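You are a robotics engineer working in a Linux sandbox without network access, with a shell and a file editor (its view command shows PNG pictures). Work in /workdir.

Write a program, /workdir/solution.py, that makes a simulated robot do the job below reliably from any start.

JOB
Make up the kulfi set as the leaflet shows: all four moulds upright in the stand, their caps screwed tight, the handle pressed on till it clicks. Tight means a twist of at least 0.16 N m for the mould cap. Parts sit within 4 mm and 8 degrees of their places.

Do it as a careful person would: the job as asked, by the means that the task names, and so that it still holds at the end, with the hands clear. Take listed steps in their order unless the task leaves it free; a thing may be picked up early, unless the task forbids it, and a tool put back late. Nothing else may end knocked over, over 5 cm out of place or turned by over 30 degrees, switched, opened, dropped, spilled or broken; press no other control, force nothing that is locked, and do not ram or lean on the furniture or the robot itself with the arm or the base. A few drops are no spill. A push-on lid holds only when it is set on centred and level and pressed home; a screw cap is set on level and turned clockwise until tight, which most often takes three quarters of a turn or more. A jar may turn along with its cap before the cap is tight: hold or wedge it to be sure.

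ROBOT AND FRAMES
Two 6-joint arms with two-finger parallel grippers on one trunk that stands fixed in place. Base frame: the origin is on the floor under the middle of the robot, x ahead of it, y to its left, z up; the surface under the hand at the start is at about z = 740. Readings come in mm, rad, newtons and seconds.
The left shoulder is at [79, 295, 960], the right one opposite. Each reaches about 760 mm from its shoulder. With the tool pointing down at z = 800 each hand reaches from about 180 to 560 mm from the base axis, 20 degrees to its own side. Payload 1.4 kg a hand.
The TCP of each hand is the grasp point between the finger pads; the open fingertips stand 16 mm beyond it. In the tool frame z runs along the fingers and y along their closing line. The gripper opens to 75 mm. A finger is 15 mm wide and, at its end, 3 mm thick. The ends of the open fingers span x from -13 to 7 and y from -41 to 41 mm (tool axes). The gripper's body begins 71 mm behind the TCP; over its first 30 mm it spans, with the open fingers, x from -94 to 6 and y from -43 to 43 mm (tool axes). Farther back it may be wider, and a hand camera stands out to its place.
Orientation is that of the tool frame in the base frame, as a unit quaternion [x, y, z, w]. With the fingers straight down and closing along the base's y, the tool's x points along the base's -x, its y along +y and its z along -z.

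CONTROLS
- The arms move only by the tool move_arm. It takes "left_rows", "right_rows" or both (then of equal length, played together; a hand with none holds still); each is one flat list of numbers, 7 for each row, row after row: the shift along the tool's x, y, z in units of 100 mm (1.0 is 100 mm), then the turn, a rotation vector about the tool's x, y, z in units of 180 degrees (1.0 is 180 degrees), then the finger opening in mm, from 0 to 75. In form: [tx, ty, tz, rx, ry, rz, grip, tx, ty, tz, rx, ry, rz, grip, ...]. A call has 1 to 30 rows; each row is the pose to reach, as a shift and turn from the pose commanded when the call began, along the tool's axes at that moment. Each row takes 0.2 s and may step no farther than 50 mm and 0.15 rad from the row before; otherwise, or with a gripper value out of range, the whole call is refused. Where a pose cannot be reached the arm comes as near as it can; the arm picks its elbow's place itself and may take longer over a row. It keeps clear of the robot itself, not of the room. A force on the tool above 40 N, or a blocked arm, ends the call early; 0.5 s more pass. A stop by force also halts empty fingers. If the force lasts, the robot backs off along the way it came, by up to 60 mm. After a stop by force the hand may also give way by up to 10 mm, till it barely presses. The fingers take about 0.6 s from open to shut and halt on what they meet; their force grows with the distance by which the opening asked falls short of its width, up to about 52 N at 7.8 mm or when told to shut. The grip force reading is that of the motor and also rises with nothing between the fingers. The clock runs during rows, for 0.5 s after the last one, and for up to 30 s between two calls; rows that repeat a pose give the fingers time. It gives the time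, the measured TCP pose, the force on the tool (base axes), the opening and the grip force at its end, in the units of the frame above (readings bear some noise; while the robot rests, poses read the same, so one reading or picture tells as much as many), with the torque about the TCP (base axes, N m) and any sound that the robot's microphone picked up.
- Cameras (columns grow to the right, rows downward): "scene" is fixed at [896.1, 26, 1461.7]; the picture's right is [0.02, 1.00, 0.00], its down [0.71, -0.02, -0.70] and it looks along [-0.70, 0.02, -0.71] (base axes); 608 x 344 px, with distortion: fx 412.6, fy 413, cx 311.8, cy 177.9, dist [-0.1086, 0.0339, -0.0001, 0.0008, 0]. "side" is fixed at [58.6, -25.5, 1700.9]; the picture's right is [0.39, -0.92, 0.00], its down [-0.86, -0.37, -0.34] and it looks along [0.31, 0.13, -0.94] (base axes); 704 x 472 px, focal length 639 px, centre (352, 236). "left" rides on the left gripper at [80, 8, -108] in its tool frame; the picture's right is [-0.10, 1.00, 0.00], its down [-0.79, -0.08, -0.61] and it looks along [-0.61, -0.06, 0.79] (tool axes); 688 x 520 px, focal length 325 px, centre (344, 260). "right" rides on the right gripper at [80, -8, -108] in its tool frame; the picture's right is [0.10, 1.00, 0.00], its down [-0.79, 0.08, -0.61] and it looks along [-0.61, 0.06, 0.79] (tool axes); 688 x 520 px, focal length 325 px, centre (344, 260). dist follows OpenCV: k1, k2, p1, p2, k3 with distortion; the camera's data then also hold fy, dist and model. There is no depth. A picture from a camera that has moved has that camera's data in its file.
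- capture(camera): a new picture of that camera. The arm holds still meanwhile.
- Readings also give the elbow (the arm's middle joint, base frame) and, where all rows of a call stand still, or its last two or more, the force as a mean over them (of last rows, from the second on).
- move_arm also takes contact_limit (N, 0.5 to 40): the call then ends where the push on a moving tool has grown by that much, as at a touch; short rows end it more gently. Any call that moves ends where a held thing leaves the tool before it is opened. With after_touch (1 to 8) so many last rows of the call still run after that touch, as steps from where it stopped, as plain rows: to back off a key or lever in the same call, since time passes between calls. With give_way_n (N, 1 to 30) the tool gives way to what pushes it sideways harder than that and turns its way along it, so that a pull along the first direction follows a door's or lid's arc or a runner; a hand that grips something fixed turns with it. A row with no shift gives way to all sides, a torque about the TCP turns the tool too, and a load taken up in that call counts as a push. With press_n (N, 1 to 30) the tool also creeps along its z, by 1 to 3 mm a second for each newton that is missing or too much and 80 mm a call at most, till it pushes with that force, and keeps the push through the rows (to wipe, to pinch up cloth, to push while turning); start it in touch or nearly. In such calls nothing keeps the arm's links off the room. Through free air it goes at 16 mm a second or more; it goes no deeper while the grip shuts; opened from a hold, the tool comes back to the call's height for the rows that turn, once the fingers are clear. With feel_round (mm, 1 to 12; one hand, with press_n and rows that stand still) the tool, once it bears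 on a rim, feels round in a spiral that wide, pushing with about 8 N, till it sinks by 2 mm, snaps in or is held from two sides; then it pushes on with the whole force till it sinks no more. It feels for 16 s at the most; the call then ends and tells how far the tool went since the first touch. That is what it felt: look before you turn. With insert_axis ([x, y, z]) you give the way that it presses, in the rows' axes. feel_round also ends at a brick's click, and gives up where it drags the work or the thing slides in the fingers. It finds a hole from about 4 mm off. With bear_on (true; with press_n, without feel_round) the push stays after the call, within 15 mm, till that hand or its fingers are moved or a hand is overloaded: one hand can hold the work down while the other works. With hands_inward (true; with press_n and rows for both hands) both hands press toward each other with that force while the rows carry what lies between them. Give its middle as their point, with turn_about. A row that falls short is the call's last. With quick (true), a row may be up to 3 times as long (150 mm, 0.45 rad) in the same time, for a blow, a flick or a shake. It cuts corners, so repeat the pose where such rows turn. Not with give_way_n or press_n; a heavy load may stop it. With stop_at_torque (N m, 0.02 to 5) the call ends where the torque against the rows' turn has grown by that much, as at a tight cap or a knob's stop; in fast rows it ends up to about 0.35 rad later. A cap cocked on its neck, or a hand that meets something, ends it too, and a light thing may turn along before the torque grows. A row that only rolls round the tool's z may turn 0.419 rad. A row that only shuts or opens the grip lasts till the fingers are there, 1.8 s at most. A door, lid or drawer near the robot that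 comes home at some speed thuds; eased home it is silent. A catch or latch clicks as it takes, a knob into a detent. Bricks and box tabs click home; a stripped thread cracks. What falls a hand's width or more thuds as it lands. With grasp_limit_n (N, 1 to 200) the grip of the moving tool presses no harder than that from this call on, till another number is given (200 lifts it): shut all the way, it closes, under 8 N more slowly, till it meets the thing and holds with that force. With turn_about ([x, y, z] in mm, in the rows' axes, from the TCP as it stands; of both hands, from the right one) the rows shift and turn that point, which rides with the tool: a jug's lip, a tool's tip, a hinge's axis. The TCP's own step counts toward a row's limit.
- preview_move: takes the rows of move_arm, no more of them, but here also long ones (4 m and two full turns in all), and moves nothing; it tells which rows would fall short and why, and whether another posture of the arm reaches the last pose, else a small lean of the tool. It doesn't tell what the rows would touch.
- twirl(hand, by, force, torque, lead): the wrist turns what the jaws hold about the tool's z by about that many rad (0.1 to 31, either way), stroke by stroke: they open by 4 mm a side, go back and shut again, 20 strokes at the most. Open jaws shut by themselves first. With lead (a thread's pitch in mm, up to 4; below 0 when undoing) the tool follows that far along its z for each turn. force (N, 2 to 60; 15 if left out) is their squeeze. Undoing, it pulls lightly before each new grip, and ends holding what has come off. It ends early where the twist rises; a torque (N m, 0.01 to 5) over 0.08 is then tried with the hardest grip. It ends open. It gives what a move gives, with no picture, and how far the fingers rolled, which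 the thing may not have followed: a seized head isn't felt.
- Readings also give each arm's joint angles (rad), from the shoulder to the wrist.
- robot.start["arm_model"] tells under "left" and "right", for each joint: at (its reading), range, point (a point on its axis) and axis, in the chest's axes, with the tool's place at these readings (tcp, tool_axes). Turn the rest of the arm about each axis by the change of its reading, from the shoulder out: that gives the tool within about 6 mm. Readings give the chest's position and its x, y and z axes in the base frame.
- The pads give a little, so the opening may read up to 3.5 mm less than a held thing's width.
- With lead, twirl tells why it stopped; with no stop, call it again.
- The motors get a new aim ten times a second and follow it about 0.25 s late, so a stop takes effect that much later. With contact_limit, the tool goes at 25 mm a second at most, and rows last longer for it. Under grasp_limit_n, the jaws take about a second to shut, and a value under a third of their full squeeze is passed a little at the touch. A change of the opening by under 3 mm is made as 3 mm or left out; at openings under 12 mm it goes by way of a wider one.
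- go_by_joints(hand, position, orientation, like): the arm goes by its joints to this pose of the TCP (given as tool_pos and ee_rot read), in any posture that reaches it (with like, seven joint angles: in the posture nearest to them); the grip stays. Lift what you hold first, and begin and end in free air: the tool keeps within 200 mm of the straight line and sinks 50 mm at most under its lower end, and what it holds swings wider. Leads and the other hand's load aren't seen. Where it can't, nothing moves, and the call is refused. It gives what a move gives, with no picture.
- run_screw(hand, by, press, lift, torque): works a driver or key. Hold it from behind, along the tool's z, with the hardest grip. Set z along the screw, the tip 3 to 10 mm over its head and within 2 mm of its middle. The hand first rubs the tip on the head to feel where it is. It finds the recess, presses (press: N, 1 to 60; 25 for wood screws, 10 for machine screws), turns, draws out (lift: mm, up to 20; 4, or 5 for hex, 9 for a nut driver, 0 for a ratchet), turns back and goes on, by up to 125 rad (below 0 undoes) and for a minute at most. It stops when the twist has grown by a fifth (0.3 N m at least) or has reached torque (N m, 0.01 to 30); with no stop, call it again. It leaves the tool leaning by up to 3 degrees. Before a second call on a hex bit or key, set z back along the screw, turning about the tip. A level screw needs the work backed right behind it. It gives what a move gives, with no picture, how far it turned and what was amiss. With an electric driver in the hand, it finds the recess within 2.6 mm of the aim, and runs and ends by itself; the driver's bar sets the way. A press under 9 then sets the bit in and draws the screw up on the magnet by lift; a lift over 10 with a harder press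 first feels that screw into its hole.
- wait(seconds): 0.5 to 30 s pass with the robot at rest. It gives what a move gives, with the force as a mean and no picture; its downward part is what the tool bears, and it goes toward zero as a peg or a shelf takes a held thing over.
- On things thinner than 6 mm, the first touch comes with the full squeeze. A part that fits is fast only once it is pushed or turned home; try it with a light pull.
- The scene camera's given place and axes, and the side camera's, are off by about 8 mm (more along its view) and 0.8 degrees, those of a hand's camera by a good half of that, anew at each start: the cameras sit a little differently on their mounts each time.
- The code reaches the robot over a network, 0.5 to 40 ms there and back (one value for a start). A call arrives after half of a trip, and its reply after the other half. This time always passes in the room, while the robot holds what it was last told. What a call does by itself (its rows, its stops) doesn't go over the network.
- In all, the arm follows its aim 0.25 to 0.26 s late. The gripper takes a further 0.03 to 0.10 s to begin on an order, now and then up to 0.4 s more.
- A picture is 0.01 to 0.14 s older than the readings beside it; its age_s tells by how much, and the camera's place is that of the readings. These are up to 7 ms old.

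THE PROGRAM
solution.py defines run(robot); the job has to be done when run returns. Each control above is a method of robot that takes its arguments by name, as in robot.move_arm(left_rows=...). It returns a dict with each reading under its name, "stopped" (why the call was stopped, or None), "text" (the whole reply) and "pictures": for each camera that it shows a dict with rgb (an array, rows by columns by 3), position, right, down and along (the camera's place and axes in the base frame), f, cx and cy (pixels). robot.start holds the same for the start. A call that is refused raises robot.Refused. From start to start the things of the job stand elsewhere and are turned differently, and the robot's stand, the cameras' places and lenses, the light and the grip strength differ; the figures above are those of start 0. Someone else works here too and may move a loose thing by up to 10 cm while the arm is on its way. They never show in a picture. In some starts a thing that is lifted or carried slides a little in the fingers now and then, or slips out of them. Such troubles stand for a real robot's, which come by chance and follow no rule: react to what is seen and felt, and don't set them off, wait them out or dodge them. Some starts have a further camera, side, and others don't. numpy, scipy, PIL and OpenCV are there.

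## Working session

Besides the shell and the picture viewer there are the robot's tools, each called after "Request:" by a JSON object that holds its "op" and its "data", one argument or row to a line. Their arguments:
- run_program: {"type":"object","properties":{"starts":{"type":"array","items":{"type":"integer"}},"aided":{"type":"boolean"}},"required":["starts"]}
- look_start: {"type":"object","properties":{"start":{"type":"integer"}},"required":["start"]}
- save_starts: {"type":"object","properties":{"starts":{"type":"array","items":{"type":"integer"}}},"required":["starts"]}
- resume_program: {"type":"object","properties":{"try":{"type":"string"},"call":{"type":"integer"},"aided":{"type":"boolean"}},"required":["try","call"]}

Start 0 reads:
t: 0.0
left_tool_pos: [321.8, 230.2, 1019.0]
left_ee_rot: [0.0, 1.0, 0.002, 0.002]
left_ft_force: [0.7, 0.1, -0.5]
left_wrist_torque: [-0.01, 0.04, 0.0]
left_grip_width: 75.1
left_grasp_force: 0.1
left_joint angles: [0.227, 0.166, 0.0, 1.489, 1.484, 1.576, 0.227]
left_elbow: [122.0, 285.9, 1220.0]
right_tool_pos: [264.1, -71.2, 972.9]
right_ee_rot: [-0.002, 1.0, 0.002, 0.003]
right_ft_force: [-0.2, 0.3, 0.0]
right_wrist_torque: [0.02, 0.02, 0.0]
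right_grip_width: 75.1
right_grasp_force: 0.1
right_joint angles: [0.745, 0.243, 0.0, 1.578, 1.312, 1.571, 0.74]
right_elbow: [120.9, -243.0, 1216.1]
chest position: [0.1, 0.4, 960.0]
chest axes: [[1.0, 0.0, 0.0], [0.0, 1.0, 0.0], [0.0, 0.0, 1.0]]
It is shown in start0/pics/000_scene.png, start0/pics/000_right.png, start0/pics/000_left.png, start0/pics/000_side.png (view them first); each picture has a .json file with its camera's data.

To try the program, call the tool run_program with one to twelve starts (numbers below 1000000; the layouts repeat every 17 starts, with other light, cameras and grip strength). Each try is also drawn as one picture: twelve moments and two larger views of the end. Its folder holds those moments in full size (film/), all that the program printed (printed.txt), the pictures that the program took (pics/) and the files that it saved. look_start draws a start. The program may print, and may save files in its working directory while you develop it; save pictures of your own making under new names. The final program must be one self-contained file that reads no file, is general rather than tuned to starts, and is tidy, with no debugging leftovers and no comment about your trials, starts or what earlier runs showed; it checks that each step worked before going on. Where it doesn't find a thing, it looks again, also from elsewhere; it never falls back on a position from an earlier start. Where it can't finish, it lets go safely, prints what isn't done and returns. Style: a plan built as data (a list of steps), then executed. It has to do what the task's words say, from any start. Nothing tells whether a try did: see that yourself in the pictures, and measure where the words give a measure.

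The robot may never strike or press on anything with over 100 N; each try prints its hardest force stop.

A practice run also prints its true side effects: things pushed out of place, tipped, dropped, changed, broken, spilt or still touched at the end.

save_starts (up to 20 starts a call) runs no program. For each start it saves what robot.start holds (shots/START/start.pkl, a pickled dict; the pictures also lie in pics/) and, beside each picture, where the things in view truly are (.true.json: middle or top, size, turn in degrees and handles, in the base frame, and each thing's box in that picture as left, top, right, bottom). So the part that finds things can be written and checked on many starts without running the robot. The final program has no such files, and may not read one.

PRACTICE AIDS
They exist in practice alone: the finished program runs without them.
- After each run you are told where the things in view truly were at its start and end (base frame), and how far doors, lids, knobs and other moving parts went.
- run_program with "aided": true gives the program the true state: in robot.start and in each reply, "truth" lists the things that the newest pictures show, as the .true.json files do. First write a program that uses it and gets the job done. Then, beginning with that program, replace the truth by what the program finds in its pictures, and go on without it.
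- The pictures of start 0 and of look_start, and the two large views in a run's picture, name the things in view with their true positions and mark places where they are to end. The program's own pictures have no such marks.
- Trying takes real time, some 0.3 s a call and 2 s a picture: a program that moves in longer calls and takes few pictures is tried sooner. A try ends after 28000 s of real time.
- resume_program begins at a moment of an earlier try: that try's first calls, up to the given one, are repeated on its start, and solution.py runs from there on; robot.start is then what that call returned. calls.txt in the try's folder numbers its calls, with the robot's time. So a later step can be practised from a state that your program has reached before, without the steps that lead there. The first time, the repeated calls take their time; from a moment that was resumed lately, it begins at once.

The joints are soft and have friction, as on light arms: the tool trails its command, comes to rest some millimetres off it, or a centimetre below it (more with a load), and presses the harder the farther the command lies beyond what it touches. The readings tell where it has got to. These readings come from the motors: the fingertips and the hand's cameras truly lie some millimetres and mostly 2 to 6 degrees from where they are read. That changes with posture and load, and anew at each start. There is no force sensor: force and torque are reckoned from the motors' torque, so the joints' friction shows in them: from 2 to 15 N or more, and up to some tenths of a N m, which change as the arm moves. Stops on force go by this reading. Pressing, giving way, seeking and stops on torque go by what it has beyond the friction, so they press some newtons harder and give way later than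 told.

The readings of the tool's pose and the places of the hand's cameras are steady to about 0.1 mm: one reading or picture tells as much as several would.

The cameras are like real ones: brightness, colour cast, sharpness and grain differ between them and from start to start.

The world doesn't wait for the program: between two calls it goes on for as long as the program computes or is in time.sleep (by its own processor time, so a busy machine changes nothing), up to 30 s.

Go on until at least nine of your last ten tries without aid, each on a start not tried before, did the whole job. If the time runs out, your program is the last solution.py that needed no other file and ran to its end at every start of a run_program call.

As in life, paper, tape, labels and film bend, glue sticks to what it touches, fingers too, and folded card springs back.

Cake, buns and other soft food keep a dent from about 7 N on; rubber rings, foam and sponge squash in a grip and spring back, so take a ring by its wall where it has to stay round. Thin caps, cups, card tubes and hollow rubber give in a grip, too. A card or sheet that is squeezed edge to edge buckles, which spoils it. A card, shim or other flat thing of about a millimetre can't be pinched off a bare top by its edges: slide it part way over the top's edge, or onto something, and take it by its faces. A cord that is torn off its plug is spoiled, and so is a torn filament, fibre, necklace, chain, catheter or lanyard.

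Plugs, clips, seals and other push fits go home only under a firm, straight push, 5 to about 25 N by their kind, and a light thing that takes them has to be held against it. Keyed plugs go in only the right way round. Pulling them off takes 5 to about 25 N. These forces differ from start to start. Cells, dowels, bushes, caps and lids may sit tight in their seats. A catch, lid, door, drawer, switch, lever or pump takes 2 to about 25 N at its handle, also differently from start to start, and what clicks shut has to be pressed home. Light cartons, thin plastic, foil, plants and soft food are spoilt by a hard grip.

```bash
cd /workdir; ls -laR . | head -50; cat start0/pics/*.json
```

```text
.:
total 16
drwxr-xr-x  4 agent agent 4096 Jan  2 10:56 .
drwxr-xr-x 22 root  root  4096 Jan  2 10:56 ..
drwxr-xr-x  2 agent agent 4096 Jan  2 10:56 pics
drwxr-xr-x  3 agent agent 4096 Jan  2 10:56 start0

./pics:
total 8
drwxr-xr-x 2 agent agent 4096 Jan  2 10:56 .
drwxr-xr-x 4 agent agent 4096 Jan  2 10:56 ..

./start0:
total 12
drwxr-xr-x 3 agent agent 4096 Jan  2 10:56 .
drwxr-xr-x 4 agent agent 4096 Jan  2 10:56 ..
drwxr-xr-x 2 agent agent 4096 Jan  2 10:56 pics

./start0/pics:
total 1676
drwxr-xr-x 2 agent agent   4096 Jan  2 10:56 .
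drwxr-xr-x 3 agent agent   4096 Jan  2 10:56 ..
-rw-r--r-- 1 agent agent    197 Jan  1  1970 000_left.json
-rw-r--r-- 1 agent agent 461137 Jan  1  1970 000_left.png
-rw-r--r-- 1 agent agent    195 Jan  1  1970 000_right.json
-rw-r--r-- 1 agent agent 483375 Jan  1  1970 000_right.png
-rw-r--r-- 1 agent agent    273 Jan  1  1970 000_scene.json
-rw-r--r-- 1 agent agent 278988 Jan  1  1970 000_scene.png
-rw-r--r-- 1 agent agent    195 Jan  1  1970 000_side.json
-rw-r--r-- 1 agent agent 457439 Jan  1  1970 000_side.png
{"position": [241.9, 237.6, 1127.0], "right": [0.0981, 0.9952, 0.0034], "down": [0.7843, -0.0795, 0.6151], "along": [0.6125, -0.0577, -0.7884], "f": 324.9, "cx": 344.0, "cy": 260.0, "age_s": 0.052}{"position": [183.7, -78.9, 1078.6], "right": [-0.102, 0.9947, 0.0036], "down": [0.7823, 0.0781, 0.6179], "along": [0.6144, 0.0659, -0.7863], "f": 324.9, "cx": 344.0, "cy": 260.0, "age_s": 0.032}{"position": [896.1, 26.0, 1461.7], "right": [0.0235, 0.9997, 0.0], "down": [0.7132, -0.0168, -0.7008], "along": [-0.7006, 0.0165, -0.7134], "f": 412.6, "cx": 311.8, "cy": 177.9, "fy": 413.0, "dist": [-0.1086, 0.0339, -0.0001, 0.0008, 0], "model": "radial", "age_s": 0.038}{"position": [58.6, -25.5, 1700.9], "right": [0.3937, -0.9192, 0.0], "down": [-0.8642, -0.3701, -0.3408], "along": [0.3133, 0.1342, -0.9401], "f": 639.4, "cx": 352.0, "cy": 236.0, "age_s": 0.017}
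```

View /workdir/start0/pics/000_scene.png

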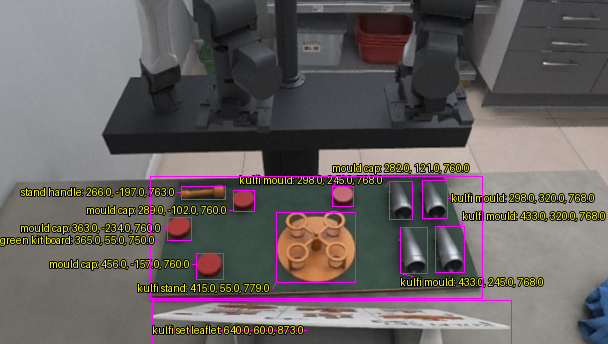

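View /workdir/start0/pics/000_right.png

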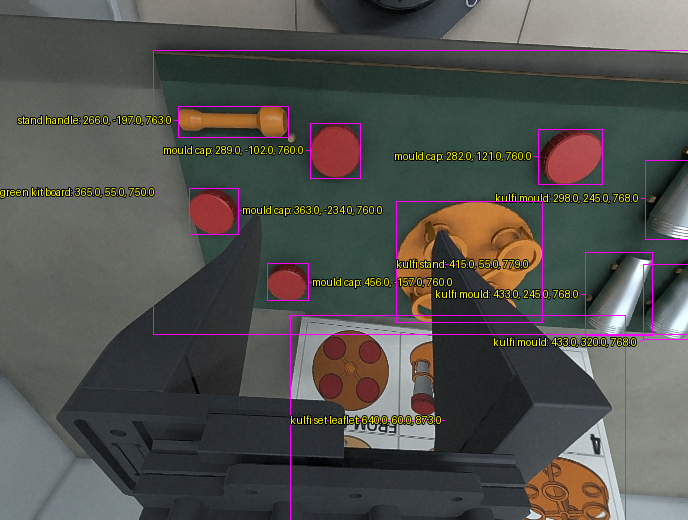

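View /workdir/start0/pics/000_left.png

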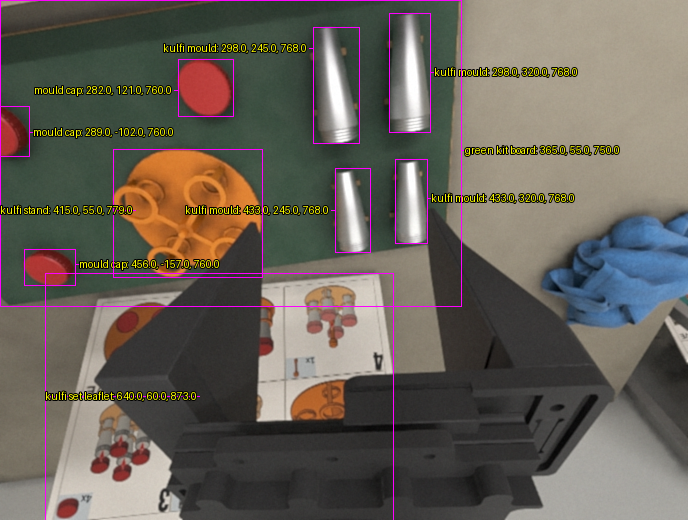

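View /workdir/start0/pics/000_side.png

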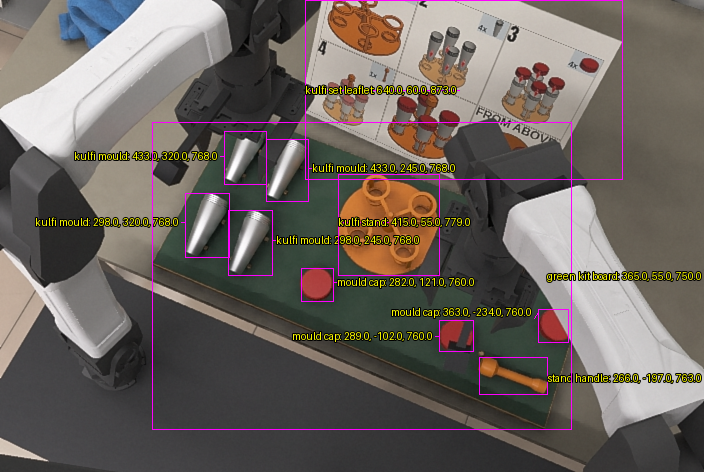

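Request:
{"op": "save_starts", "data": {
  "starts": [0,1,2,3,4,5,6,7,8,9,10,11,12,13,14,15,16]
}}

```text
shots/0: start.pkl, pics/000_scene.true.json, pics/000_right.true.json, pics/000_left.true.json, pics/000_side.true.json
shots/1: start.pkl, pics/000_scene.true.json, pics/000_right.true.json, pics/000_left.true.json, pics/000_side.true.json
shots/2: start.pkl, pics/000_scene.true.json, pics/000_right.true.json, pics/000_left.true.json, pics/000_side.true.json
shots/3: start.pkl, pics/000_scene.true.json, pics/000_right.true.json, pics/000_left.true.json, pics/000_side.true.json
shots/4: start.pkl, pics/000_scene.true.json, pics/000_right.true.json, pics/000_left.true.json, pics/000_side.true.json
shots/5: start.pkl, pics/000_scene.true.json, pics/000_right.true.json, pics/000_left.true.json, pics/000_side.true.json
shots/6: start.pkl, pics/000_scene.true.json, pics/000_right.true.json, pics/000_left.true.json, pics/000_side.true.json
shots/7: start.pkl, pics/000_scene.true.json, pics/000_right.true.json, pics/000_left.true.json, pics/000_side.true.json
shots/8: start.pkl, pics/000_scene.true.json, pics/000_right.true.json, pics/000_left.true.json, pics/000_side.true.json
shots/9: start.pkl, pics/000_scene.true.json, pics/000_right.true.json, pics/000_left.true.json, pics/000_side.true.json
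shots/10: start.pkl, pics/000_scene.true.json, pics/000_right.true.json, pics/000_left.true.json, pics/000_side.true.json
shots/11: start.pkl, pics/000_scene.true.json, pics/000_right.true.json, pics/000_left.true.json, pics/000_side.true.json
shots/12: start.pkl, pics/000_scene.true.json, pics/000_right.true.json, pics/000_left.true.json, pics/000_side.true.json
shots/13: start.pkl, pics/000_scene.true.json, pics/000_right.true.json, pics/000_left.true.json, pics/000_side.true.json
shots/14: start.pkl, pics/000_scene.true.json, pics/000_right.true.json, pics/000_left.true.json, pics/000_side.true.json
shots/15: start.pkl, pics/000_scene.true.json, pics/000_right.true.json, pics/000_left.true.json, pics/000_side.true.json
shots/16: start.pkl, pics/000_scene.true.json, pics/000_right.true.json, pics/000_left.true.json, pics/000_side.true.json
```

```bash
cd /workdir; ls -R . | head -60; nproc; free -g; python3 -V; python3 -c "import cv2, scipy, numpy; print(cv2.__version__, scipy.__version__, numpy.__version__)"; pip list 2>/dev/null
```

```text
.:
pics
shots
start0

./pics:

./shots:
0
1
10
11
12
13
14
15
16
2
3
4
5
6
7
8
9

./shots/0:
pics
start.pkl

./shots/0/pics:
000_left.json
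000_left.png
000_left.true.json
000_right.json
000_right.png
000_right.true.json
000_scene.json
000_scene.png
000_scene.true.json
000_side.json
000_side.png
000_side.true.json

./shots/1:
pics
start.pkl

./shots/1/pics:
000_left.json
000_left.png
000_left.true.json
000_right.json
000_right.png
000_right.true.json
000_scene.json
000_scene.png
000_scene.true.json
000_side.json
000_side.png
2
               total        used        free      shared  buff/cache   available
Mem:               3           0           3           0           0           3
Swap:              0           0           0
Python 3.13.15
4.12.0 1.16.1 2.3.5
```

```bash
cd /workdir; cat shots/0/pics/000_scene.true.json; echo; python3 -c "
import pickle
d=pickle.load(open('shots/0/start.pkl','rb'))
for k,v in d.items():
    if k=='pictures':
        for c,p in v.items():
            print(c,{a:(b if a!='rgb' else b.shape) for a,b in p.items()})
    else: print(k,repr(v))
"
```

```text
{"time_s": 0.0, "things": [{"name": "kulfi mould", "centre": [298.0, 245.0, 768.0], "size": [42.0, 41.0, 97.0], "yaw": -90.0, "tilt": 83, "foot_top_z": [742.0, 794.0], "box": [389, 181, 412, 219]}, {"name": "kulfi mould", "centre": [298.0, 320.0, 768.0], "size": [42.0, 41.0, 97.0], "yaw": -90.0, "tilt": 83, "foot_top_z": [742.0, 794.0], "box": [422, 180, 447, 218]}, {"name": "kulfi mould", "centre": [433.0, 245.0, 768.0], "size": [42.0, 41.0, 97.0], "yaw": -90.0, "tilt": 83, "foot_top_z": [742.0, 794.0], "box": [400, 227, 427, 273]}, {"name": "kulfi mould", "centre": [433.0, 320.0, 768.0], "size": [42.0, 41.0, 97.0], "yaw": -90.0, "tilt": 83, "foot_top_z": [742.0, 794.0], "box": [435, 226, 464, 272]}, {"name": "mould cap", "centre": [282.0, 121.0, 760.0], "size": [49.0, 49.0, 17.0], "yaw": 65.0, "tilt": 0, "foot_top_z":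 [752.0, 769.0], "box": [332, 186, 353, 206]}, {"name": "mould cap", "centre": [363.0, -234.0, 760.0], "size": [49.0, 49.0, 17.0], "yaw": -110.0, "tilt": 0, "foot_top_z": [752.0, 769.0], "box": [167, 217, 191, 240]}, {"name": "mould cap", "centre": [456.0, -157.0, 760.0], "size": [49.0, 49.0, 17.0], "yaw": 74.0, "tilt": 0, "foot_top_z": [752.0, 769.0], "box": [196, 253, 223, 279]}, {"name": "mould cap", "centre": [289.0, -102.0, 760.0], "size": [49.0, 49.0, 17.0], "yaw": 138.0, "tilt": 0, "foot_top_z": [752.0, 769.0], "box": [233, 190, 254, 211]}, {"name": "stand handle", "centre": [266.0, -197.0, 763.0], "size": [26.0, 26.0, 97.0], "yaw": -87.0, "tilt": 87, "foot_top_z": [748.0, 779.0], "box": [181, 186, 225, 199]}, {"name": "green kit board", "centre": [365.0, 55.0, 750.0], "size": [640.0, 300.0, 21.0], "yaw": -90.0, "tilt": 0, "foot_top_z": [740.0, 761.0], "box": [150, 176, 482, 298]}, {"name": "kulfi stand", "centre": [415.0, 55.0, 779.0], "size": [160.0, 160.0, 54.0], "yaw": -90.0, "tilt": 0, "foot_top_z": [752.0, 806.0], "box": [276, 212, 355, 282]}, {"name": "kulfi set leaflet", "centre": [640.0, 60.0, 873.0], "size": [420.0, 193.0, 265.0], "yaw": -94.0, "tilt": 0, "foot_top_z": [740.0, 1005.0], "box": [152, 300, 511, 362]}]}
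stopped None
text 't: 0.0\nleft_tool_pos: [321.8, 230.2, 1019.0]\nleft_ee_rot: [0.0, 1.0, 0.002, 0.002]\nleft_ft_force: [0.7, 0.1, -0.5]\nleft_wrist_torque: [-0.01, 0.04, 0.0]\nleft_grip_width: 75.1\nleft_grasp_force: 0.1\nleft_joint angles: [0.227, 0.166, 0.0, 1.489, 1.484, 1.576, 0.227]\nleft_elbow: [122.0, 285.9, 1220.0]\nright_tool_pos: [264.1, -71.2, 972.9]\nright_ee_rot: [-0.002, 1.0, 0.002, 0.003]\nright_ft_force: [-0.2, 0.3, 0.0]\nright_wrist_torque: [0.02, 0.02, 0.0]\nright_grip_width: 75.1\nright_grasp_force: 0.1\nright_joint angles: [0.745, 0.243, 0.0, 1.578, 1.312, 1.571, 0.74]\nright_elbow: [120.9, -243.0, 1216.1]\nchest position: [0.1, 0.4, 960.0]\nchest axes: [[1.0, 0.0, 0.0], [0.0, 1.0, 0.0], [0.0, 0.0, 1.0]]'
t 0.0
left_tool_pos [321.8, 230.2, 1019.0]
left_ee_rot [0.0, 1.0, 0.002, 0.002]
left_ft_force [0.7, 0.1, -0.5]
left_wrist_torque [-0.01, 0.04, 0.0]
left_grip_width 75.1
left_grasp_force 0.1
left_joint angles [0.227, 0.166, 0.0, 1.489, 1.484, 1.576, 0.227]
left_elbow [122.0, 285.9, 1220.0]
right_tool_pos [264.1, -71.2, 972.9]
right_ee_rot [-0.002, 1.0, 0.002, 0.003]
right_ft_force [-0.2, 0.3, 0.0]
right_wrist_torque [0.02, 0.02, 0.0]
right_grip_width 75.1
right_grasp_force 0.1
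right_joint angles [0.745, 0.243, 0.0, 1.578, 1.312, 1.571, 0.74]
right_elbow [120.9, -243.0, 1216.1]
chest position [0.1, 0.4, 960.0]
chest axes [[1.0, 0.0, 0.0], [0.0, 1.0, 0.0], [0.0, 0.0, 1.0]]
scene {'position': array([ 896.1,   26. , 1461.7]), 'right': array([0.0235, 0.9997, 0.    ]), 'down': array([ 0.7132, -0.0168, -0.7008]), 'along': array([-0.7006,  0.0165, -0.7134]), 'f': 412.6, 'cx': 311.8, 'cy': 177.9, 'fy': 413.0, 'dist': array([-1.086e-01,  3.390e-02, -1.000e-04,  8.000e-04,  0.000e+00]), 'model': 'radial', 'age_s': 0.038, 'rgb': (344, 608, 3)}
right {'position': array([ 183.7,  -78.9, 1078.6]), 'right': array([-0.102 ,  0.9947,  0.0036]), 'down': array([0.7823, 0.0781, 0.6179]), 'along': array([ 0.6144,  0.0659, -0.7863]), 'f': 324.9, 'cx': 344.0, 'cy': 260.0, 'age_s': 0.032, 'rgb': (520, 688, 3)}
left {'position': array([ 241.9,  237.6, 1127. ]), 'right': array([0.0981, 0.9952, 0.0034]), 'down': array([ 0.7843, -0.0795,  0.6151]), 'along': array([ 0.6125, -0.0577, -0.7884]), 'f': 324.9, 'cx': 344.0, 'cy': 260.0, 'age_s': 0.052, 'rgb': (520, 688, 3)}
side {'position': array([  58.6,  -25.5, 1700.9]), 'right': array([ 0.3937, -0.9192,  0.    ]), 'down': array([-0.8642, -0.3701, -0.3408]), 'along': array([ 0.3133,  0.1342, -0.9401]), 'f': 639.4, 'cx': 352.0, 'cy': 236.0, 'age_s': 0.017, 'rgb': (472, 704, 3)}
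arm_model {'left': {'at': [0.22689, 0.1665, 0.0, 1.48877, 1.48388, 1.57516, 0.22619], 'range': [[-2.58309, 3.01942], [-1.53589, 2.05949], [0.0, 0.0], [0.03491, 3.05433], [-1.53589, 1.53589], [0.03491, 3.10669], [-2.05949, 2.05949]], 'point': [[60.0, 300.0, -40.9], [79.5, 295.5, 0.0], [79.5, 295.5, 0.0], [122.1, 285.6, 260.4], [364.9, 229.6, 299.5], [403.6, 220.7, 225.6], [365.2, 229.7, 190.2]], 'axis': [[0.0, 0.0, -1.0], [0.2249, 0.9744, 0.0], [0.0, 0.0, 0.0], [0.2249, 0.9744, 0.0], [0.2249, 0.9744, 0.0], [0.9744, -0.2249, 0.0025], [-0.0034, -0.0037, 1.0]], 'slides': [False, False, False, False, False, False, False], 'tcp': [321.7, 230.2, 59.0], 'tool_axes': [[-1.0, 0.0007, -0.0034], [0.0007, 1.0, 0.0037], [0.0034, 0.0037, -1.0]]}, 'right': {'at': [0.74543, 0.2433, 0.0, 1.57865, 1.31179, 1.57132, 0.74054], 'range': [[-2.58309, 3.01942], [-1.53589, 2.05949], [0.0, 0.0], [0.03491, 3.05433], [-1.53589, 1.53589], [0.03491, 3.10669], [-2.05949, 2.05949]], 'point': [[60.0, -300.0, -40.9], [74.7, -286.4, 0.0], [74.7, -286.4, 0.0], [121.4, -243.3, 256.2], [306.7, -72.2, 253.5], [336.2, -45.0, 179.8], [307.4, -71.6, 144.2]], 'axis': [[0.0, 0.0, 1.0], [-0.6783, 0.7347, 0.0], [0.0, 0.0, 0.0], [-0.6783, 0.7347, 0.0], [-0.6783, 0.7347, 0.0], [-0.7347, -0.6783, -0.0081], [0.0063, 0.005, -1.0]], 'slides': [False, False, False, False, False, False, False], 'tcp': [264.2, -71.2, 12.9], 'tool_axes': [[-1.0, -0.0049, -0.0063], [-0.005, 1.0, 0.005], [0.0063, 0.005, -1.0]]}}
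```

```bash
cd /workdir; python3 -c "
import json,glob,pickle
for s in range(17):
    d=pickle.load(open(f'shots/{s}/start.pkl','rb'))
    print('---',s,list(d['pictures']),d['left_tool_pos'],d['right_tool_pos'],d['chest position'],d['pictures']['scene']['position'], d['pictures']['side']['position'] if 'side' in d['pictures'] else '')
    t=json.load(open(f'shots/{s}/pics/000_scene.true.json'))
    if isinstance(t,dict): t=t.get('things',t)
    for o in t:
        print('  ',{k:v for k,v in o.items() if k not in ('box',)})
" | cut -c1-220 | head -120
```

```text
--- 0 ['scene', 'right', 'left', 'side'] [321.8, 230.2, 1019.0] [264.1, -71.2, 972.9] [0.1, 0.4, 960.0] [ 896.1   26.  1461.7] [  58.6  -25.5 1700.9]
   {'name': 'kulfi mould', 'centre': [298.0, 245.0, 768.0], 'size': [42.0, 41.0, 97.0], 'yaw': -90.0, 'tilt': 83, 'foot_top_z': [742.0, 794.0]}
   {'name': 'kulfi mould', 'centre': [298.0, 320.0, 768.0], 'size': [42.0, 41.0, 97.0], 'yaw': -90.0, 'tilt': 83, 'foot_top_z': [742.0, 794.0]}
   {'name': 'kulfi mould', 'centre': [433.0, 245.0, 768.0], 'size': [42.0, 41.0, 97.0], 'yaw': -90.0, 'tilt': 83, 'foot_top_z': [742.0, 794.0]}
   {'name': 'kulfi mould', 'centre': [433.0, 320.0, 768.0], 'size': [42.0, 41.0, 97.0], 'yaw': -90.0, 'tilt': 83, 'foot_top_z': [742.0, 794.0]}
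   {'name': 'mould cap', 'centre': [282.0, 121.0, 760.0], 'size': [49.0, 49.0, 17.0], 'yaw': 65.0, 'tilt': 0, 'foot_top_z': [752.0, 769.0]}
   {'name': 'mould cap', 'centre': [363.0, -234.0, 760.0], 'size': [49.0, 49.0, 17.0], 'yaw': -110.0, 'tilt': 0, 'foot_top_z': [752.0, 769.0]}
   {'name': 'mould cap', 'centre': [456.0, -157.0, 760.0], 'size': [49.0, 49.0, 17.0], 'yaw': 74.0, 'tilt': 0, 'foot_top_z': [752.0, 769.0]}
   {'name': 'mould cap', 'centre': [289.0, -102.0, 760.0], 'size': [49.0, 49.0, 17.0], 'yaw': 138.0, 'tilt': 0, 'foot_top_z': [752.0, 769.0]}
   {'name': 'stand handle', 'centre': [266.0, -197.0, 763.0], 'size': [26.0, 26.0, 97.0], 'yaw': -87.0, 'tilt': 87, 'foot_top_z': [748.0, 779.0]}
   {'name': 'green kit board', 'centre': [365.0, 55.0, 750.0], 'size': [640.0, 300.0, 21.0], 'yaw': -90.0, 'tilt': 0, 'foot_top_z': [740.0, 761.0]}
   {'name': 'kulfi stand', 'centre': [415.0, 55.0, 779.0], 'size': [160.0, 160.0, 54.0], 'yaw': -90.0, 'tilt': 0, 'foot_top_z': [752.0, 806.0]}
   {'name': 'kulfi set leaflet', 'centre': [640.0, 60.0, 873.0], 'size': [420.0, 193.0, 265.0], 'yaw': -94.0, 'tilt': 0, 'foot_top_z': [740.0, 1005.0]}
--- 1 ['scene', 'right', 'left', 'side'] [297.5, 153.3, 973.3] [316.6, -101.0, 972.8] [0.0, 0.0, 959.9] [ 991.6 -210.5 1448.9] [-116.2 1587.4 2233.4]
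   {'name': 'kulfi mould', 'centre': [398.0, 295.0, 768.0], 'size': [42.0, 41.0, 97.0], 'yaw': -90.0, 'tilt': 83, 'foot_top_z': [742.0, 794.0]}
   {'name': 'kulfi mould', 'centre': [398.0, 370.0, 768.0], 'size': [42.0, 41.0, 97.0], 'yaw': -90.0, 'tilt': 83, 'foot_top_z': [742.0, 794.0]}
   {'name': 'kulfi mould', 'centre': [533.0, 295.0, 768.0], 'size': [42.0, 41.0, 97.0], 'yaw': -90.0, 'tilt': 83, 'foot_top_z': [742.0, 794.0]}
   {'name': 'kulfi mould', 'centre': [533.0, 370.0, 768.0], 'size': [42.0, 41.0, 97.0], 'yaw': -90.0, 'tilt': 83, 'foot_top_z': [742.0, 794.0]}
   {'name': 'mould cap', 'centre': [519.0, -224.0, 757.0], 'size': [49.0, 49.0, 17.0], 'yaw': -10.0, 'tilt': 24, 'foot_top_z': [738.0, 777.0]}
   {'name': 'mould cap', 'centre': [525.0, -47.0, 760.0], 'size': [49.0, 49.0, 17.0], 'yaw': 1.0, 'tilt': 0, 'foot_top_z': [752.0, 769.0]}
   {'name': 'mould cap', 'centre': [433.0, -224.0, 757.0], 'size': [49.0, 49.0, 17.0], 'yaw': 142.0, 'tilt': 24, 'foot_top_z': [736.0, 779.0]}
   {'name': 'mould cap', 'centre': [389.0, -133.0, 760.0], 'size': [49.0, 49.0, 17.0], 'yaw': -158.0, 'tilt': 0, 'foot_top_z': [752.0, 769.0]}
   {'name': 'stand handle', 'centre': [362.0, 175.0, 763.0], 'size': [26.0, 26.0, 97.0], 'yaw': 5.0, 'tilt': 87, 'foot_top_z': [746.0, 781.0]}
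   {'name': 'green kit board', 'centre': [465.0, 105.0, 750.0], 'size': [640.0, 300.0, 21.0], 'yaw': -90.0, 'tilt': 0, 'foot_top_z': [740.0, 761.0]}
   {'name': 'kulfi stand', 'centre': [515.0, 105.0, 779.0], 'size': [160.0, 160.0, 54.0], 'yaw': -90.0, 'tilt': 0, 'foot_top_z': [752.0, 806.0]}
--- 2 ['scene', 'right', 'left', 'side'] [310.1, 124.9, 972.9] [299.8, -145.4, 1013.2] [-0.0, 0.0, 960.0] [ 653.5 -561.6 1470.3] [  95.6  801.4 1186. ]
   {'name': 'kulfi mould', 'centre': [298.0, 245.0, 768.0], 'size': [42.0, 41.0, 97.0], 'yaw': -90.0, 'tilt': 83, 'foot_top_z': [742.0, 794.0]}
   {'name': 'kulfi mould', 'centre': [298.0, 320.0, 768.0], 'size': [42.0, 41.0, 97.0], 'yaw': -90.0, 'tilt': 83, 'foot_top_z': [742.0, 794.0]}
   {'name': 'kulfi mould', 'centre': [433.0, 245.0, 768.0], 'size': [42.0, 41.0, 97.0], 'yaw': -90.0, 'tilt': 83, 'foot_top_z': [742.0, 794.0]}
   {'name': 'kulfi mould', 'centre': [433.0, 320.0, 768.0], 'size': [42.0, 41.0, 97.0], 'yaw': -90.0, 'tilt': 83, 'foot_top_z': [742.0, 794.0]}
   {'name': 'mould cap', 'centre': [448.0, -177.0, 760.0], 'size': [49.0, 49.0, 17.0], 'yaw': -131.0, 'tilt': 0, 'foot_top_z': [752.0, 769.0]}
   {'name': 'mould cap', 'centre': [275.0, -216.0, 760.0], 'size': [49.0, 49.0, 17.0], 'yaw': 147.0, 'tilt': 0, 'foot_top_z': [752.0, 769.0]}
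   {'name': 'mould cap', 'centre': [413.0, -88.0, 760.0], 'size': [49.0, 49.0, 17.0], 'yaw': 152.0, 'tilt': 0, 'foot_top_z': [752.0, 769.0]}
   {'name': 'mould cap', 'centre': [485.0, -277.0, 756.0], 'size': [49.0, 49.0, 17.0], 'yaw': -31.0, 'tilt': 21, 'foot_top_z': [737.0, 776.0]}
   {'name': 'stand handle', 'centre': [363.0, -272.0, 757.0], 'size': [26.0, 26.0, 97.0], 'yaw': -83.0, 'tilt': 96, 'foot_top_z': [739.0, 775.0]}
   {'name': 'green kit board', 'centre': [365.0, 55.0, 750.0], 'size': [640.0, 300.0, 21.0], 'yaw': -90.0, 'tilt': 0, 'foot_top_z': [740.0, 761.0]}
   {'name': 'kulfi stand', 'centre': [415.0, 55.0, 779.0], 'size': [160.0, 160.0, 54.0], 'yaw': -90.0, 'tilt': 0, 'foot_top_z': [752.0, 806.0]}
   {'name': 'kulfi set leaflet', 'centre': [649.0, -13.0, 873.0], 'size': [420.0, 193.0, 265.0], 'yaw': -93.0, 'tilt': 0, 'foot_top_z': [740.0, 1005.0]}
--- 3 ['scene', 'right', 'left', 'side'] [338.6, 202.3, 973.2] [314.7, -107.7, 973.0] [-0.1, 0.1, 960.1] [ 786.8 -405.3 1482. ] [ -50.5  934.  1704.4]
   {'name': 'kulfi mould', 'centre': [298.0, 295.0, 768.0], 'size': [42.0, 41.0, 97.0], 'yaw': -90.0, 'tilt': 83, 'foot_top_z': [742.0, 794.0]}
   {'name': 'kulfi mould', 'centre': [298.0, 370.0, 768.0], 'size': [42.0, 41.0, 97.0], 'yaw': -90.0, 'tilt': 83, 'foot_top_z': [742.0, 794.0]}
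   {'name': 'kulfi mould', 'centre': [433.0, 295.0, 768.0], 'size': [42.0, 41.0, 97.0], 'yaw': -90.0, 'tilt': 83, 'foot_top_z': [742.0, 794.0]}
   {'name': 'kulfi mould', 'centre': [433.0, 370.0, 768.0], 'size': [42.0, 41.0, 97.0], 'yaw': -90.0, 'tilt': 83, 'foot_top_z': [742.0, 794.0]}
   {'name': 'mould cap', 'centre': [505.0, -229.0, 755.0], 'size': [49.0, 49.0, 17.0], 'yaw': 9.0, 'tilt': 18, 'foot_top_z': [739.0, 771.0]}
   {'name': 'mould cap', 'centre': [326.0, -200.0, 760.0], 'size': [49.0, 49.0, 17.0], 'yaw': 45.0, 'tilt': 0, 'foot_top_z': [752.0, 769.0]}
   {'name': 'mould cap', 'centre': [439.0, -24.0, 760.0], 'size': [49.0, 49.0, 17.0], 'yaw': -41.0, 'tilt': 0, 'foot_top_z': [752.0, 769.0]}
   {'name': 'mould cap', 'centre': [284.0, -95.0, 760.0], 'size': [49.0, 49.0, 17.0], 'yaw': -84.0, 'tilt': 0, 'foot_top_z': [752.0, 769.0]}
   {'name': 'stand handle', 'centre': [445.0, -195.0, 763.0], 'size': [26.0, 26.0, 97.0], 'yaw': -106.0, 'tilt': 87, 'foot_top_z': [746.0, 781.0]}
   {'name': 'kulfi stand', 'centre': [415.0, 105.0, 779.0], 'size': [160.0, 160.0, 54.0], 'yaw': -90.0, 'tilt': 0, 'foot_top_z': [752.0, 806.0]}
   {'name': 'green kit board', 'centre': [365.0, 105.0, 750.0], 'size': [640.0, 300.0, 21.0], 'yaw': -90.0, 'tilt': 0, 'foot_top_z': [740.0, 761.0]}
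   {'name': 'kulfi set leaflet', 'centre': [667.0, 121.0, 873.0], 'size': [420.0, 193.0, 265.0], 'yaw': -92.0, 'tilt': 0, 'foot_top_z': [740.0, 1005.0]}
--- 4 ['scene', 'right', 'left', 'side'] [319.9, 231.4, 972.7] [288.7, -424.9, 1008.3] [0.1, 0.1, 960.0] [  22.8  643.9 1892.9] [ 297.9 -280.  1763.5]
   {'name': 'kulfi mould', 'centre': [398.0, 295.0, 768.0], 'size': [42.0, 41.0, 97.0], 'yaw': -90.0, 'tilt': 83, 'foot_top_z': [742.0, 794.0]}
   {'name': 'kulfi mould', 'centre': [398.0, 370.0, 768.0], 'size': [42.0, 41.0, 97.0], 'yaw': -90.0, 'tilt': 83, 'foot_top_z': [742.0, 794.0]}
   {'name': 'kulfi mould', 'centre': [533.0, 295.0, 768.0], 'size': [42.0, 41.0, 97.0], 'yaw': -90.0, 'tilt': 83, 'foot_top_z': [742.0, 794.0]}
   {'name': 'kulfi mould', 'centre': [533.0, 370.0, 768.0], 'size': [42.0, 41.0, 97.0], 'yaw': -90.0, 'tilt': 83, 'foot_top_z': [742.0, 794.0]}
   {'name': 'mould cap', 'centre': [526.0, -224.0, 757.0], 'size': [49.0, 49.0, 17.0], 'yaw': -133.0, 'tilt': 24, 'foot_top_z': [736.0, 779.0]}
   {'name': 'mould cap', 'centre': [364.0, 101.0, 760.0], 'size': [49.0, 49.0, 17.0], 'yaw': 41.0, 'tilt': 0, 'foot_top_z': [752.0, 769.0]}
   {'name': 'mould cap', 'centre': [379.0, -203.0, 760.0], 'size': [49.0, 49.0, 17.0], 'yaw': -57.0, 'tilt': 0, 'foot_top_z': [752.0, 769.0]}
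   {'name': 'mould cap', 'centre': [598.0, -162.0, 760.0], 'size': [49.0, 49.0, 17.0], 'yaw': -87.0, 'tilt': 0, 'foot_top_z': [752.0, 769.0]}
   {'name': 'stand handle', 'centre': [453.0, 237.0, 763.0], 'size': [26.0, 26.0, 97.0], 'yaw': 87.0, 'tilt': 87, 'foot_top_z': [746.0, 781.0]}
   {'name': 'green kit board', 'centre': [465.0, 105.0, 750.0], 'size': [640.0, 300.0, 21.0], 'yaw': -90.0, 'tilt': 0, 'foot_top_z': [740.0, 761.0]}
   {'name': 'kulfi stand', 'centre': [515.0, 105.0, 779.0], 'size': [160.0, 160.0, 54.0], 'yaw': -90.0, 'tilt': 0, 'foot_top_z': [752.0, 806.0]}
--- 5 ['scene', 'right', 'left', 'side'] [337.1, 205.6, 972.9] [279.2, -441.5, 971.9] [0.1, 0.1, 960.1] [ 805.6  414.9 1576.2] [ 186.9 -289.6 1776.1]
   {'name': 'kulfi mould', 'centre': [398.0, 245.0, 768.0], 'size': [42.0, 41.0, 97.0], 'yaw': -90.0, 'tilt': 83, 'foot_top_z': [742.0, 794.0]}
   {'name': 'kulfi mould', 'centre': [398.0, 320.0, 768.0], 'size': [42.0, 41.0, 97.0], 'yaw': -90.0, 'tilt': 83, 'foot_top_z': [742.0, 794.0]}
   {'name': 'kulfi mould', 'centre': [533.0, 245.0, 768.0], 'size': [42.0, 41.0, 97.0], 'yaw': -90.0, 'tilt': 83, 'foot_top_z': [742.0, 794.0]}
   {'name': 'kulfi mould', 'centre': [533.0, 320.0, 768.0], 'size': [42.0, 41.0, 97.0], 'yaw': -90.0, 'tilt': 83, 'foot_top_z': [742.0, 794.0]}
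   {'name': 'mould cap', 'centre': [359.0, 131.0, 760.0], 'size': [49.0, 49.0, 17.0], 'yaw': 18.0, 'tilt': 0, 'foot_top_z': [752.0, 769.0]}
   {'name': 'mould cap', 'centre': [499.0, -271.0, 759.0], 'size': [49.0, 49.0, 17.0], 'yaw': 131.0, 'tilt': 27, 'foot_top_z': [735.0, 782.0]}
   {'name': 'mould cap', 'centre': [581.0, -182.0, 760.0], 'size': [49.0, 49.0, 17.0], 'yaw': 45.0, 'tilt': 0, 'foot_top_z': [752.0, 769.0]}
   {'name': 'mould cap', 'centre': [584.0, -272.0, 758.0], 'size': [49.0, 49.0, 17.0], 'yaw': -8.0, 'tilt': 25, 'foot_top_z': [738.0, 778.0]}
   {'name': 'stand handle', 'centre': [417.0, -200.0, 763.0], 'size': [26.0, 26.0, 97.0], 'yaw': -23.0, 'tilt': 87, 'foot_top_z': [746.0, 781.0]}
   {'name': 'green kit board', 'centre': [465.0, 55.0, 750.0], 'size': [640.0, 300.0, 21.0], 'yaw': -90.0, 'tilt': 0, 'foot_top_z': [740.0, 761.0]}
   {'name': 'kulfi stand', 'centre': [515.0, 55.0, 779.0], 'size': [160.0, 160.0, 54.0], 'yaw': -90.0, 'tilt': 0, 'foot_top_z': [752.0, 806.0]}
   {'name': 'kulfi set leaflet', 'centre': [748.0, 154.0, 873.0], 'size': [420.0, 193.0, 265.0], 'yaw': -87.0, 'tilt': 0, 'foot_top_z': [740.0, 1005.0]}
--- 6 ['scene', 'right', 'left', 'side'] [311.2, 237.9, 1025.6] [270.1, -31.9, 973.2] [0.0, -0.0, 960.1] [ 818.5  272.6 1572.3] [ 201.1  -12.7 1741. ]
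   {'name': 'kulfi mould', 'centre': [348.0, 245.0, 768.0], 'size': [42.0, 41.0, 97.0], 'yaw': -90.0, 'tilt': 83, 'foot_top_z': [742.0, 794.0]}
   {'name': 'kulfi mould', 'centre': [348.0, 320.0, 768.0], 'size': [42.0, 41.0, 97.0], 'yaw': -90.0, 'tilt': 83, 'foot_top_z': [742.0, 794.0]}
   {'name': 'kulfi mould', 'centre': [483.0, 245.0, 768.0], 'size': [42.0, 41.0, 97.0], 'yaw': -90.0, 'tilt': 83, 'foot_top_z': [742.0, 794.0]}
   {'name': 'kulfi mould', 'centre': [483.0, 320.0, 768.0], 'size': [42.0, 41.0, 97.0], 'yaw': -90.0, 'tilt': 83, 'foot_top_z': [742.0, 794.0]}
   {'name': 'mould cap', 'centre': [316.0, -50.0, 760.0], 'size': [49.0, 49.0, 17.0], 'yaw': -131.0, 'tilt': 0, 'foot_top_z': [752.0, 769.0]}
   {'name': 'mould cap', 'centre': [323.0, 82.0, 760.0], 'size': [49.0, 49.0, 17.0], 'yaw': -172.0, 'tilt': 0, 'foot_top_z': [752.0, 769.0]}
   {'name': 'mould cap', 'centre': [333.0, 162.0, 760.0], 'size': [49.0, 49.0, 17.0], 'yaw': -131.0, 'tilt': 0, 'foot_top_z': [752.0, 769.0]}
   {'name': 'mould cap', 'centre': [527.0, -136.0, 760.0], 'size': [49.0, 49.0, 17.0], 'yaw': -48.0, 'tilt': 0, 'foot_top_z': [752.0, 769.0]}
   {'name': 'stand handle', 'centre': [430.0, 163.0, 765.0], 'size': [26.0, 26.0, 97.0], 'yaw': 89.0, 'tilt': 90, 'foot_top_z': [752.0, 778.0]}
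   {'name': 'green kit board', 'centre': [415.0, 55.0, 750.0], 'size': [640.0, 300.0, 21.0], 'yaw': -90.0, 'tilt': 0, 'foot_top_z': [740.0, 761.0]}
   {'name': 'kulfi stand', 'centre': [465.0, 55.0, 779.0], 'size': [160.0, 160.0, 54.0], 'yaw': -90.0, 'tilt': 0, 'foot_top_z': [752.0, 806.0]}
   {'name': 'kulfi set leaflet', 'centre': [698.0, 130.0, 873.0], 'size': [420.0, 193.0, 265.0], 'yaw': -91.0, 'tilt': 0, 'foot_top_z': [740.0, 1005.0]}
--- 7 ['scene', 'right', 'left', 'side'] [314.3, 110.6, 973.2] [308.1, -126.0, 973.0] [-0.2, -0.1, 960.1] [ 769.6 -425.  1552.5] [  86.5 -312.5 2049.4]
   {'name': 'kulfi mould', 'centre': [348.0, 195.0, 768.0], 'size': [42.0, 41.0, 97.0], 'yaw': -90.0, 'tilt': 83, 'foot_top_z': [742.0, 794.0]}
   {'name': 'kulfi mould', 'centre': [348.0, 270.0, 768.0], 'size': [42.0, 41.0, 97.0], 'yaw': -90.0, 'tilt': 83, 'foot_top_z': [742.0, 794.0]}
   {'name': 'kulfi mould', 'centre': [483.0, 195.0, 768.0], 'size': [42.0, 41.0, 97.0], 'yaw': -90.0, 'tilt': 83, 'foot_top_z': [742.0, 794.0]}
   {'name': 'kulfi mould', 'centre': [483.0, 270.0, 768.0], 'size': [42.0, 41.0, 97.0], 'yaw': -90.0, 'tilt': 83, 'foot_top_z': [742.0, 794.0]}
   {'name': 'mould cap', 'centre': [404.0, -281.0, 760.0], 'size': [49.0, 49.0, 17.0], 'yaw': -155.0, 'tilt': 0, 'foot_top_z': [752.0, 769.0]}
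   {'name': 'mould cap', 'centre': [321.0, -294.0, 760.0], 'size': [49.0, 49.0, 17.0], 'yaw': 134.0, 'tilt': 0, 'foot_top_z': [752.0, 769.0]}
   {'name': 'mould cap', 'centre': [423.0, -169.0, 760.0], 'size': [49.0, 49.0, 17.0], 'yaw': 64.0, 'tilt': 0, 'foot_top_z': [752.0, 769.0]}
   {'name': 'mould cap', 'centre': [575.0, -265.0, 757.0], 'size': [49.0, 49.0, 17.0], 'yaw': 47.0, 'tilt': 23, 'foot_top_z': [736.0, 778.0]}
   {'name': 'stand handle', 'centre': [317.0, 14.0, 763.0], 'size': [26.0, 26.0, 97.0], 'yaw': -99.0, 'tilt': 87, 'foot_top_z': [748.0, 779.0]}
   {'name': 'green kit board', 'centre': [415.0, 5.0, 750.0], 'size': [640.0, 300.0, 21.0], 'yaw': -90.0, 'tilt': 0, 'foot_top_z': [740.0, 761.0]}
   {'name': 'kulfi stand', 'centre': [465.0, 5.0, 779.0], 'size': [160.0, 160.0, 54.0], 'yaw': -90.0, 'tilt': 0, 'foot_top_z': [752.0, 806.0]}
   {'name': 'kulfi set leaflet', 'centre': [715.0, 20.0, 873.0], 'size': [420.0, 193.0, 265.0], 'yaw': -79.0, 'tilt': 0, 'foot_top_z': [740.0, 1005.0]}
--- 8 ['scene', 'right', 'left', 'side'] [339.1, 201.3, 973.3] [319.7, -94.4, 972.6] [-0.0, 0.0, 959.7] [ 832.6  148.5 1557.9] [ -54.4  696.  1328.7]
   {'name': 'kulfi mould', 'centre': [298.0, 295.0, 768.0], 'size': [42.0, 41.0, 97.0], 'yaw': -90.0, 'tilt': 83, 'foot_top_z': [742.0, 794.0]}
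   {'name': 'kulfi mould', 'centre': [298.0, 370.0, 768.0], 'size': [42.0, 41.0, 97.0], 'yaw': -90.0, 'tilt': 83, 'foot_top_z': [742.0, 794.0]}
   {'name': 'kulfi mould', 'centre': [433.0, 295.0, 768.0], 'size': [42.0, 41.0, 97.0], 'yaw': -90.0, 'tilt': 83, 'foot_top_z': [742.0, 794.0]}
   {'name': 'kulfi mould', 'centre': [433.0, 370.0, 768.0], 'size': [42.0, 41.0, 97.0], 'yaw': -90.0, 'tilt': 83, 'foot_top_z': [742.0, 794.0]}
   {'name': 'mould cap', 'centre': [405.0, -211.0, 760.0], 'size': [49.0, 49.0, 17.0], 'yaw': 85.0, 'tilt': 0, 'foot_top_z': [752.0, 769.0]}
   {'name': 'mould cap', 'centre': [263.0, -155.0, 760.0], 'size': [49.0, 49.0, 17.0], 'yaw': -114.0, 'tilt': 0, 'foot_top_z': [752.0, 769.0]}
   {'name': 'mould cap', 'centre': [433.0, -26.0, 760.0], 'size': [49.0, 49.0, 17.0], 'yaw': -109.0, 'tilt': 0, 'foot_top_z': [752.0, 769.0]}
   {'name': 'mould cap', 'centre': [437.0, -126.0, 760.0], 'size': [49.0, 49.0, 17.0], 'yaw': -77.0, 'tilt': 0, 'foot_top_z': [752.0, 769.0]}
   {'name': 'stand handle', 'centre': [348.0, -65.0, 763.0], 'size': [26.0, 26.0, 97.0], 'yaw': -57.0, 'tilt': 87, 'foot_top_z': [748.0, 779.0]}
   {'name': 'kulfi stand', 'centre': [415.0, 105.0, 779.0], 'size': [160.0, 160.0, 54.0], 'yaw': -90.0, 'tilt': 0, 'foot_top_z': [752.0, 806.0]}
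   {'name': 'green kit board', 'centre': [365.0, 105.0, 750.0], 'size': [640.0, 300.0, 21.0], 'yaw': -90.0, 'tilt': 0, 'foot_top_z': [740.0, 761.0]}
   {'name': 'kulfi set leaflet', 'centre': [662.0, 70.0, 873.0], 'size': [420.0, 193.0, 265.0], 'yaw': -90.0, 'tilt': 0, 'foot_top_z': [740.0, 1005.0]}
--- 9 ['scene', 'right', 'left', 'side'] [301.9, 140.3, 1009.0] [317.6, -100.3, 972.6] [0.1, 0.2, 959.9] [ 560.9  581.3 1567.4] [-169.8 1326.5 1761.3]
   {'name': 'kulfi mould', 'centre': [348.0, 295.0, 768.0], 'size': [42.0, 41.0, 97.0], 'yaw': -90.0, 'tilt': 83, 'foot_top_z': [742.0, 794.0]}
   {'name': 'kulfi mould', 'centre': [348.0, 370.0, 768.0], 'size': [42.0, 41.0, 97.0], 'yaw': -90.0, 'tilt': 83, 'foot_top_z': [742.0, 794.0]}
   {'name': 'kulfi mould', 'centre': [483.0, 295.0, 768.0], 'size': [42.0, 41.0, 97.0], 'yaw': -90.0, 'tilt': 83, 'foot_top_z': [742.0, 794.0]}
   {'name': 'kulfi mould', 'centre': [483.0, 370.0, 768.0], 'size': [42.0, 41.0, 97.0], 'yaw': -90.0, 'tilt': 83, 'foot_top_z': [742.0, 794.0]}
```

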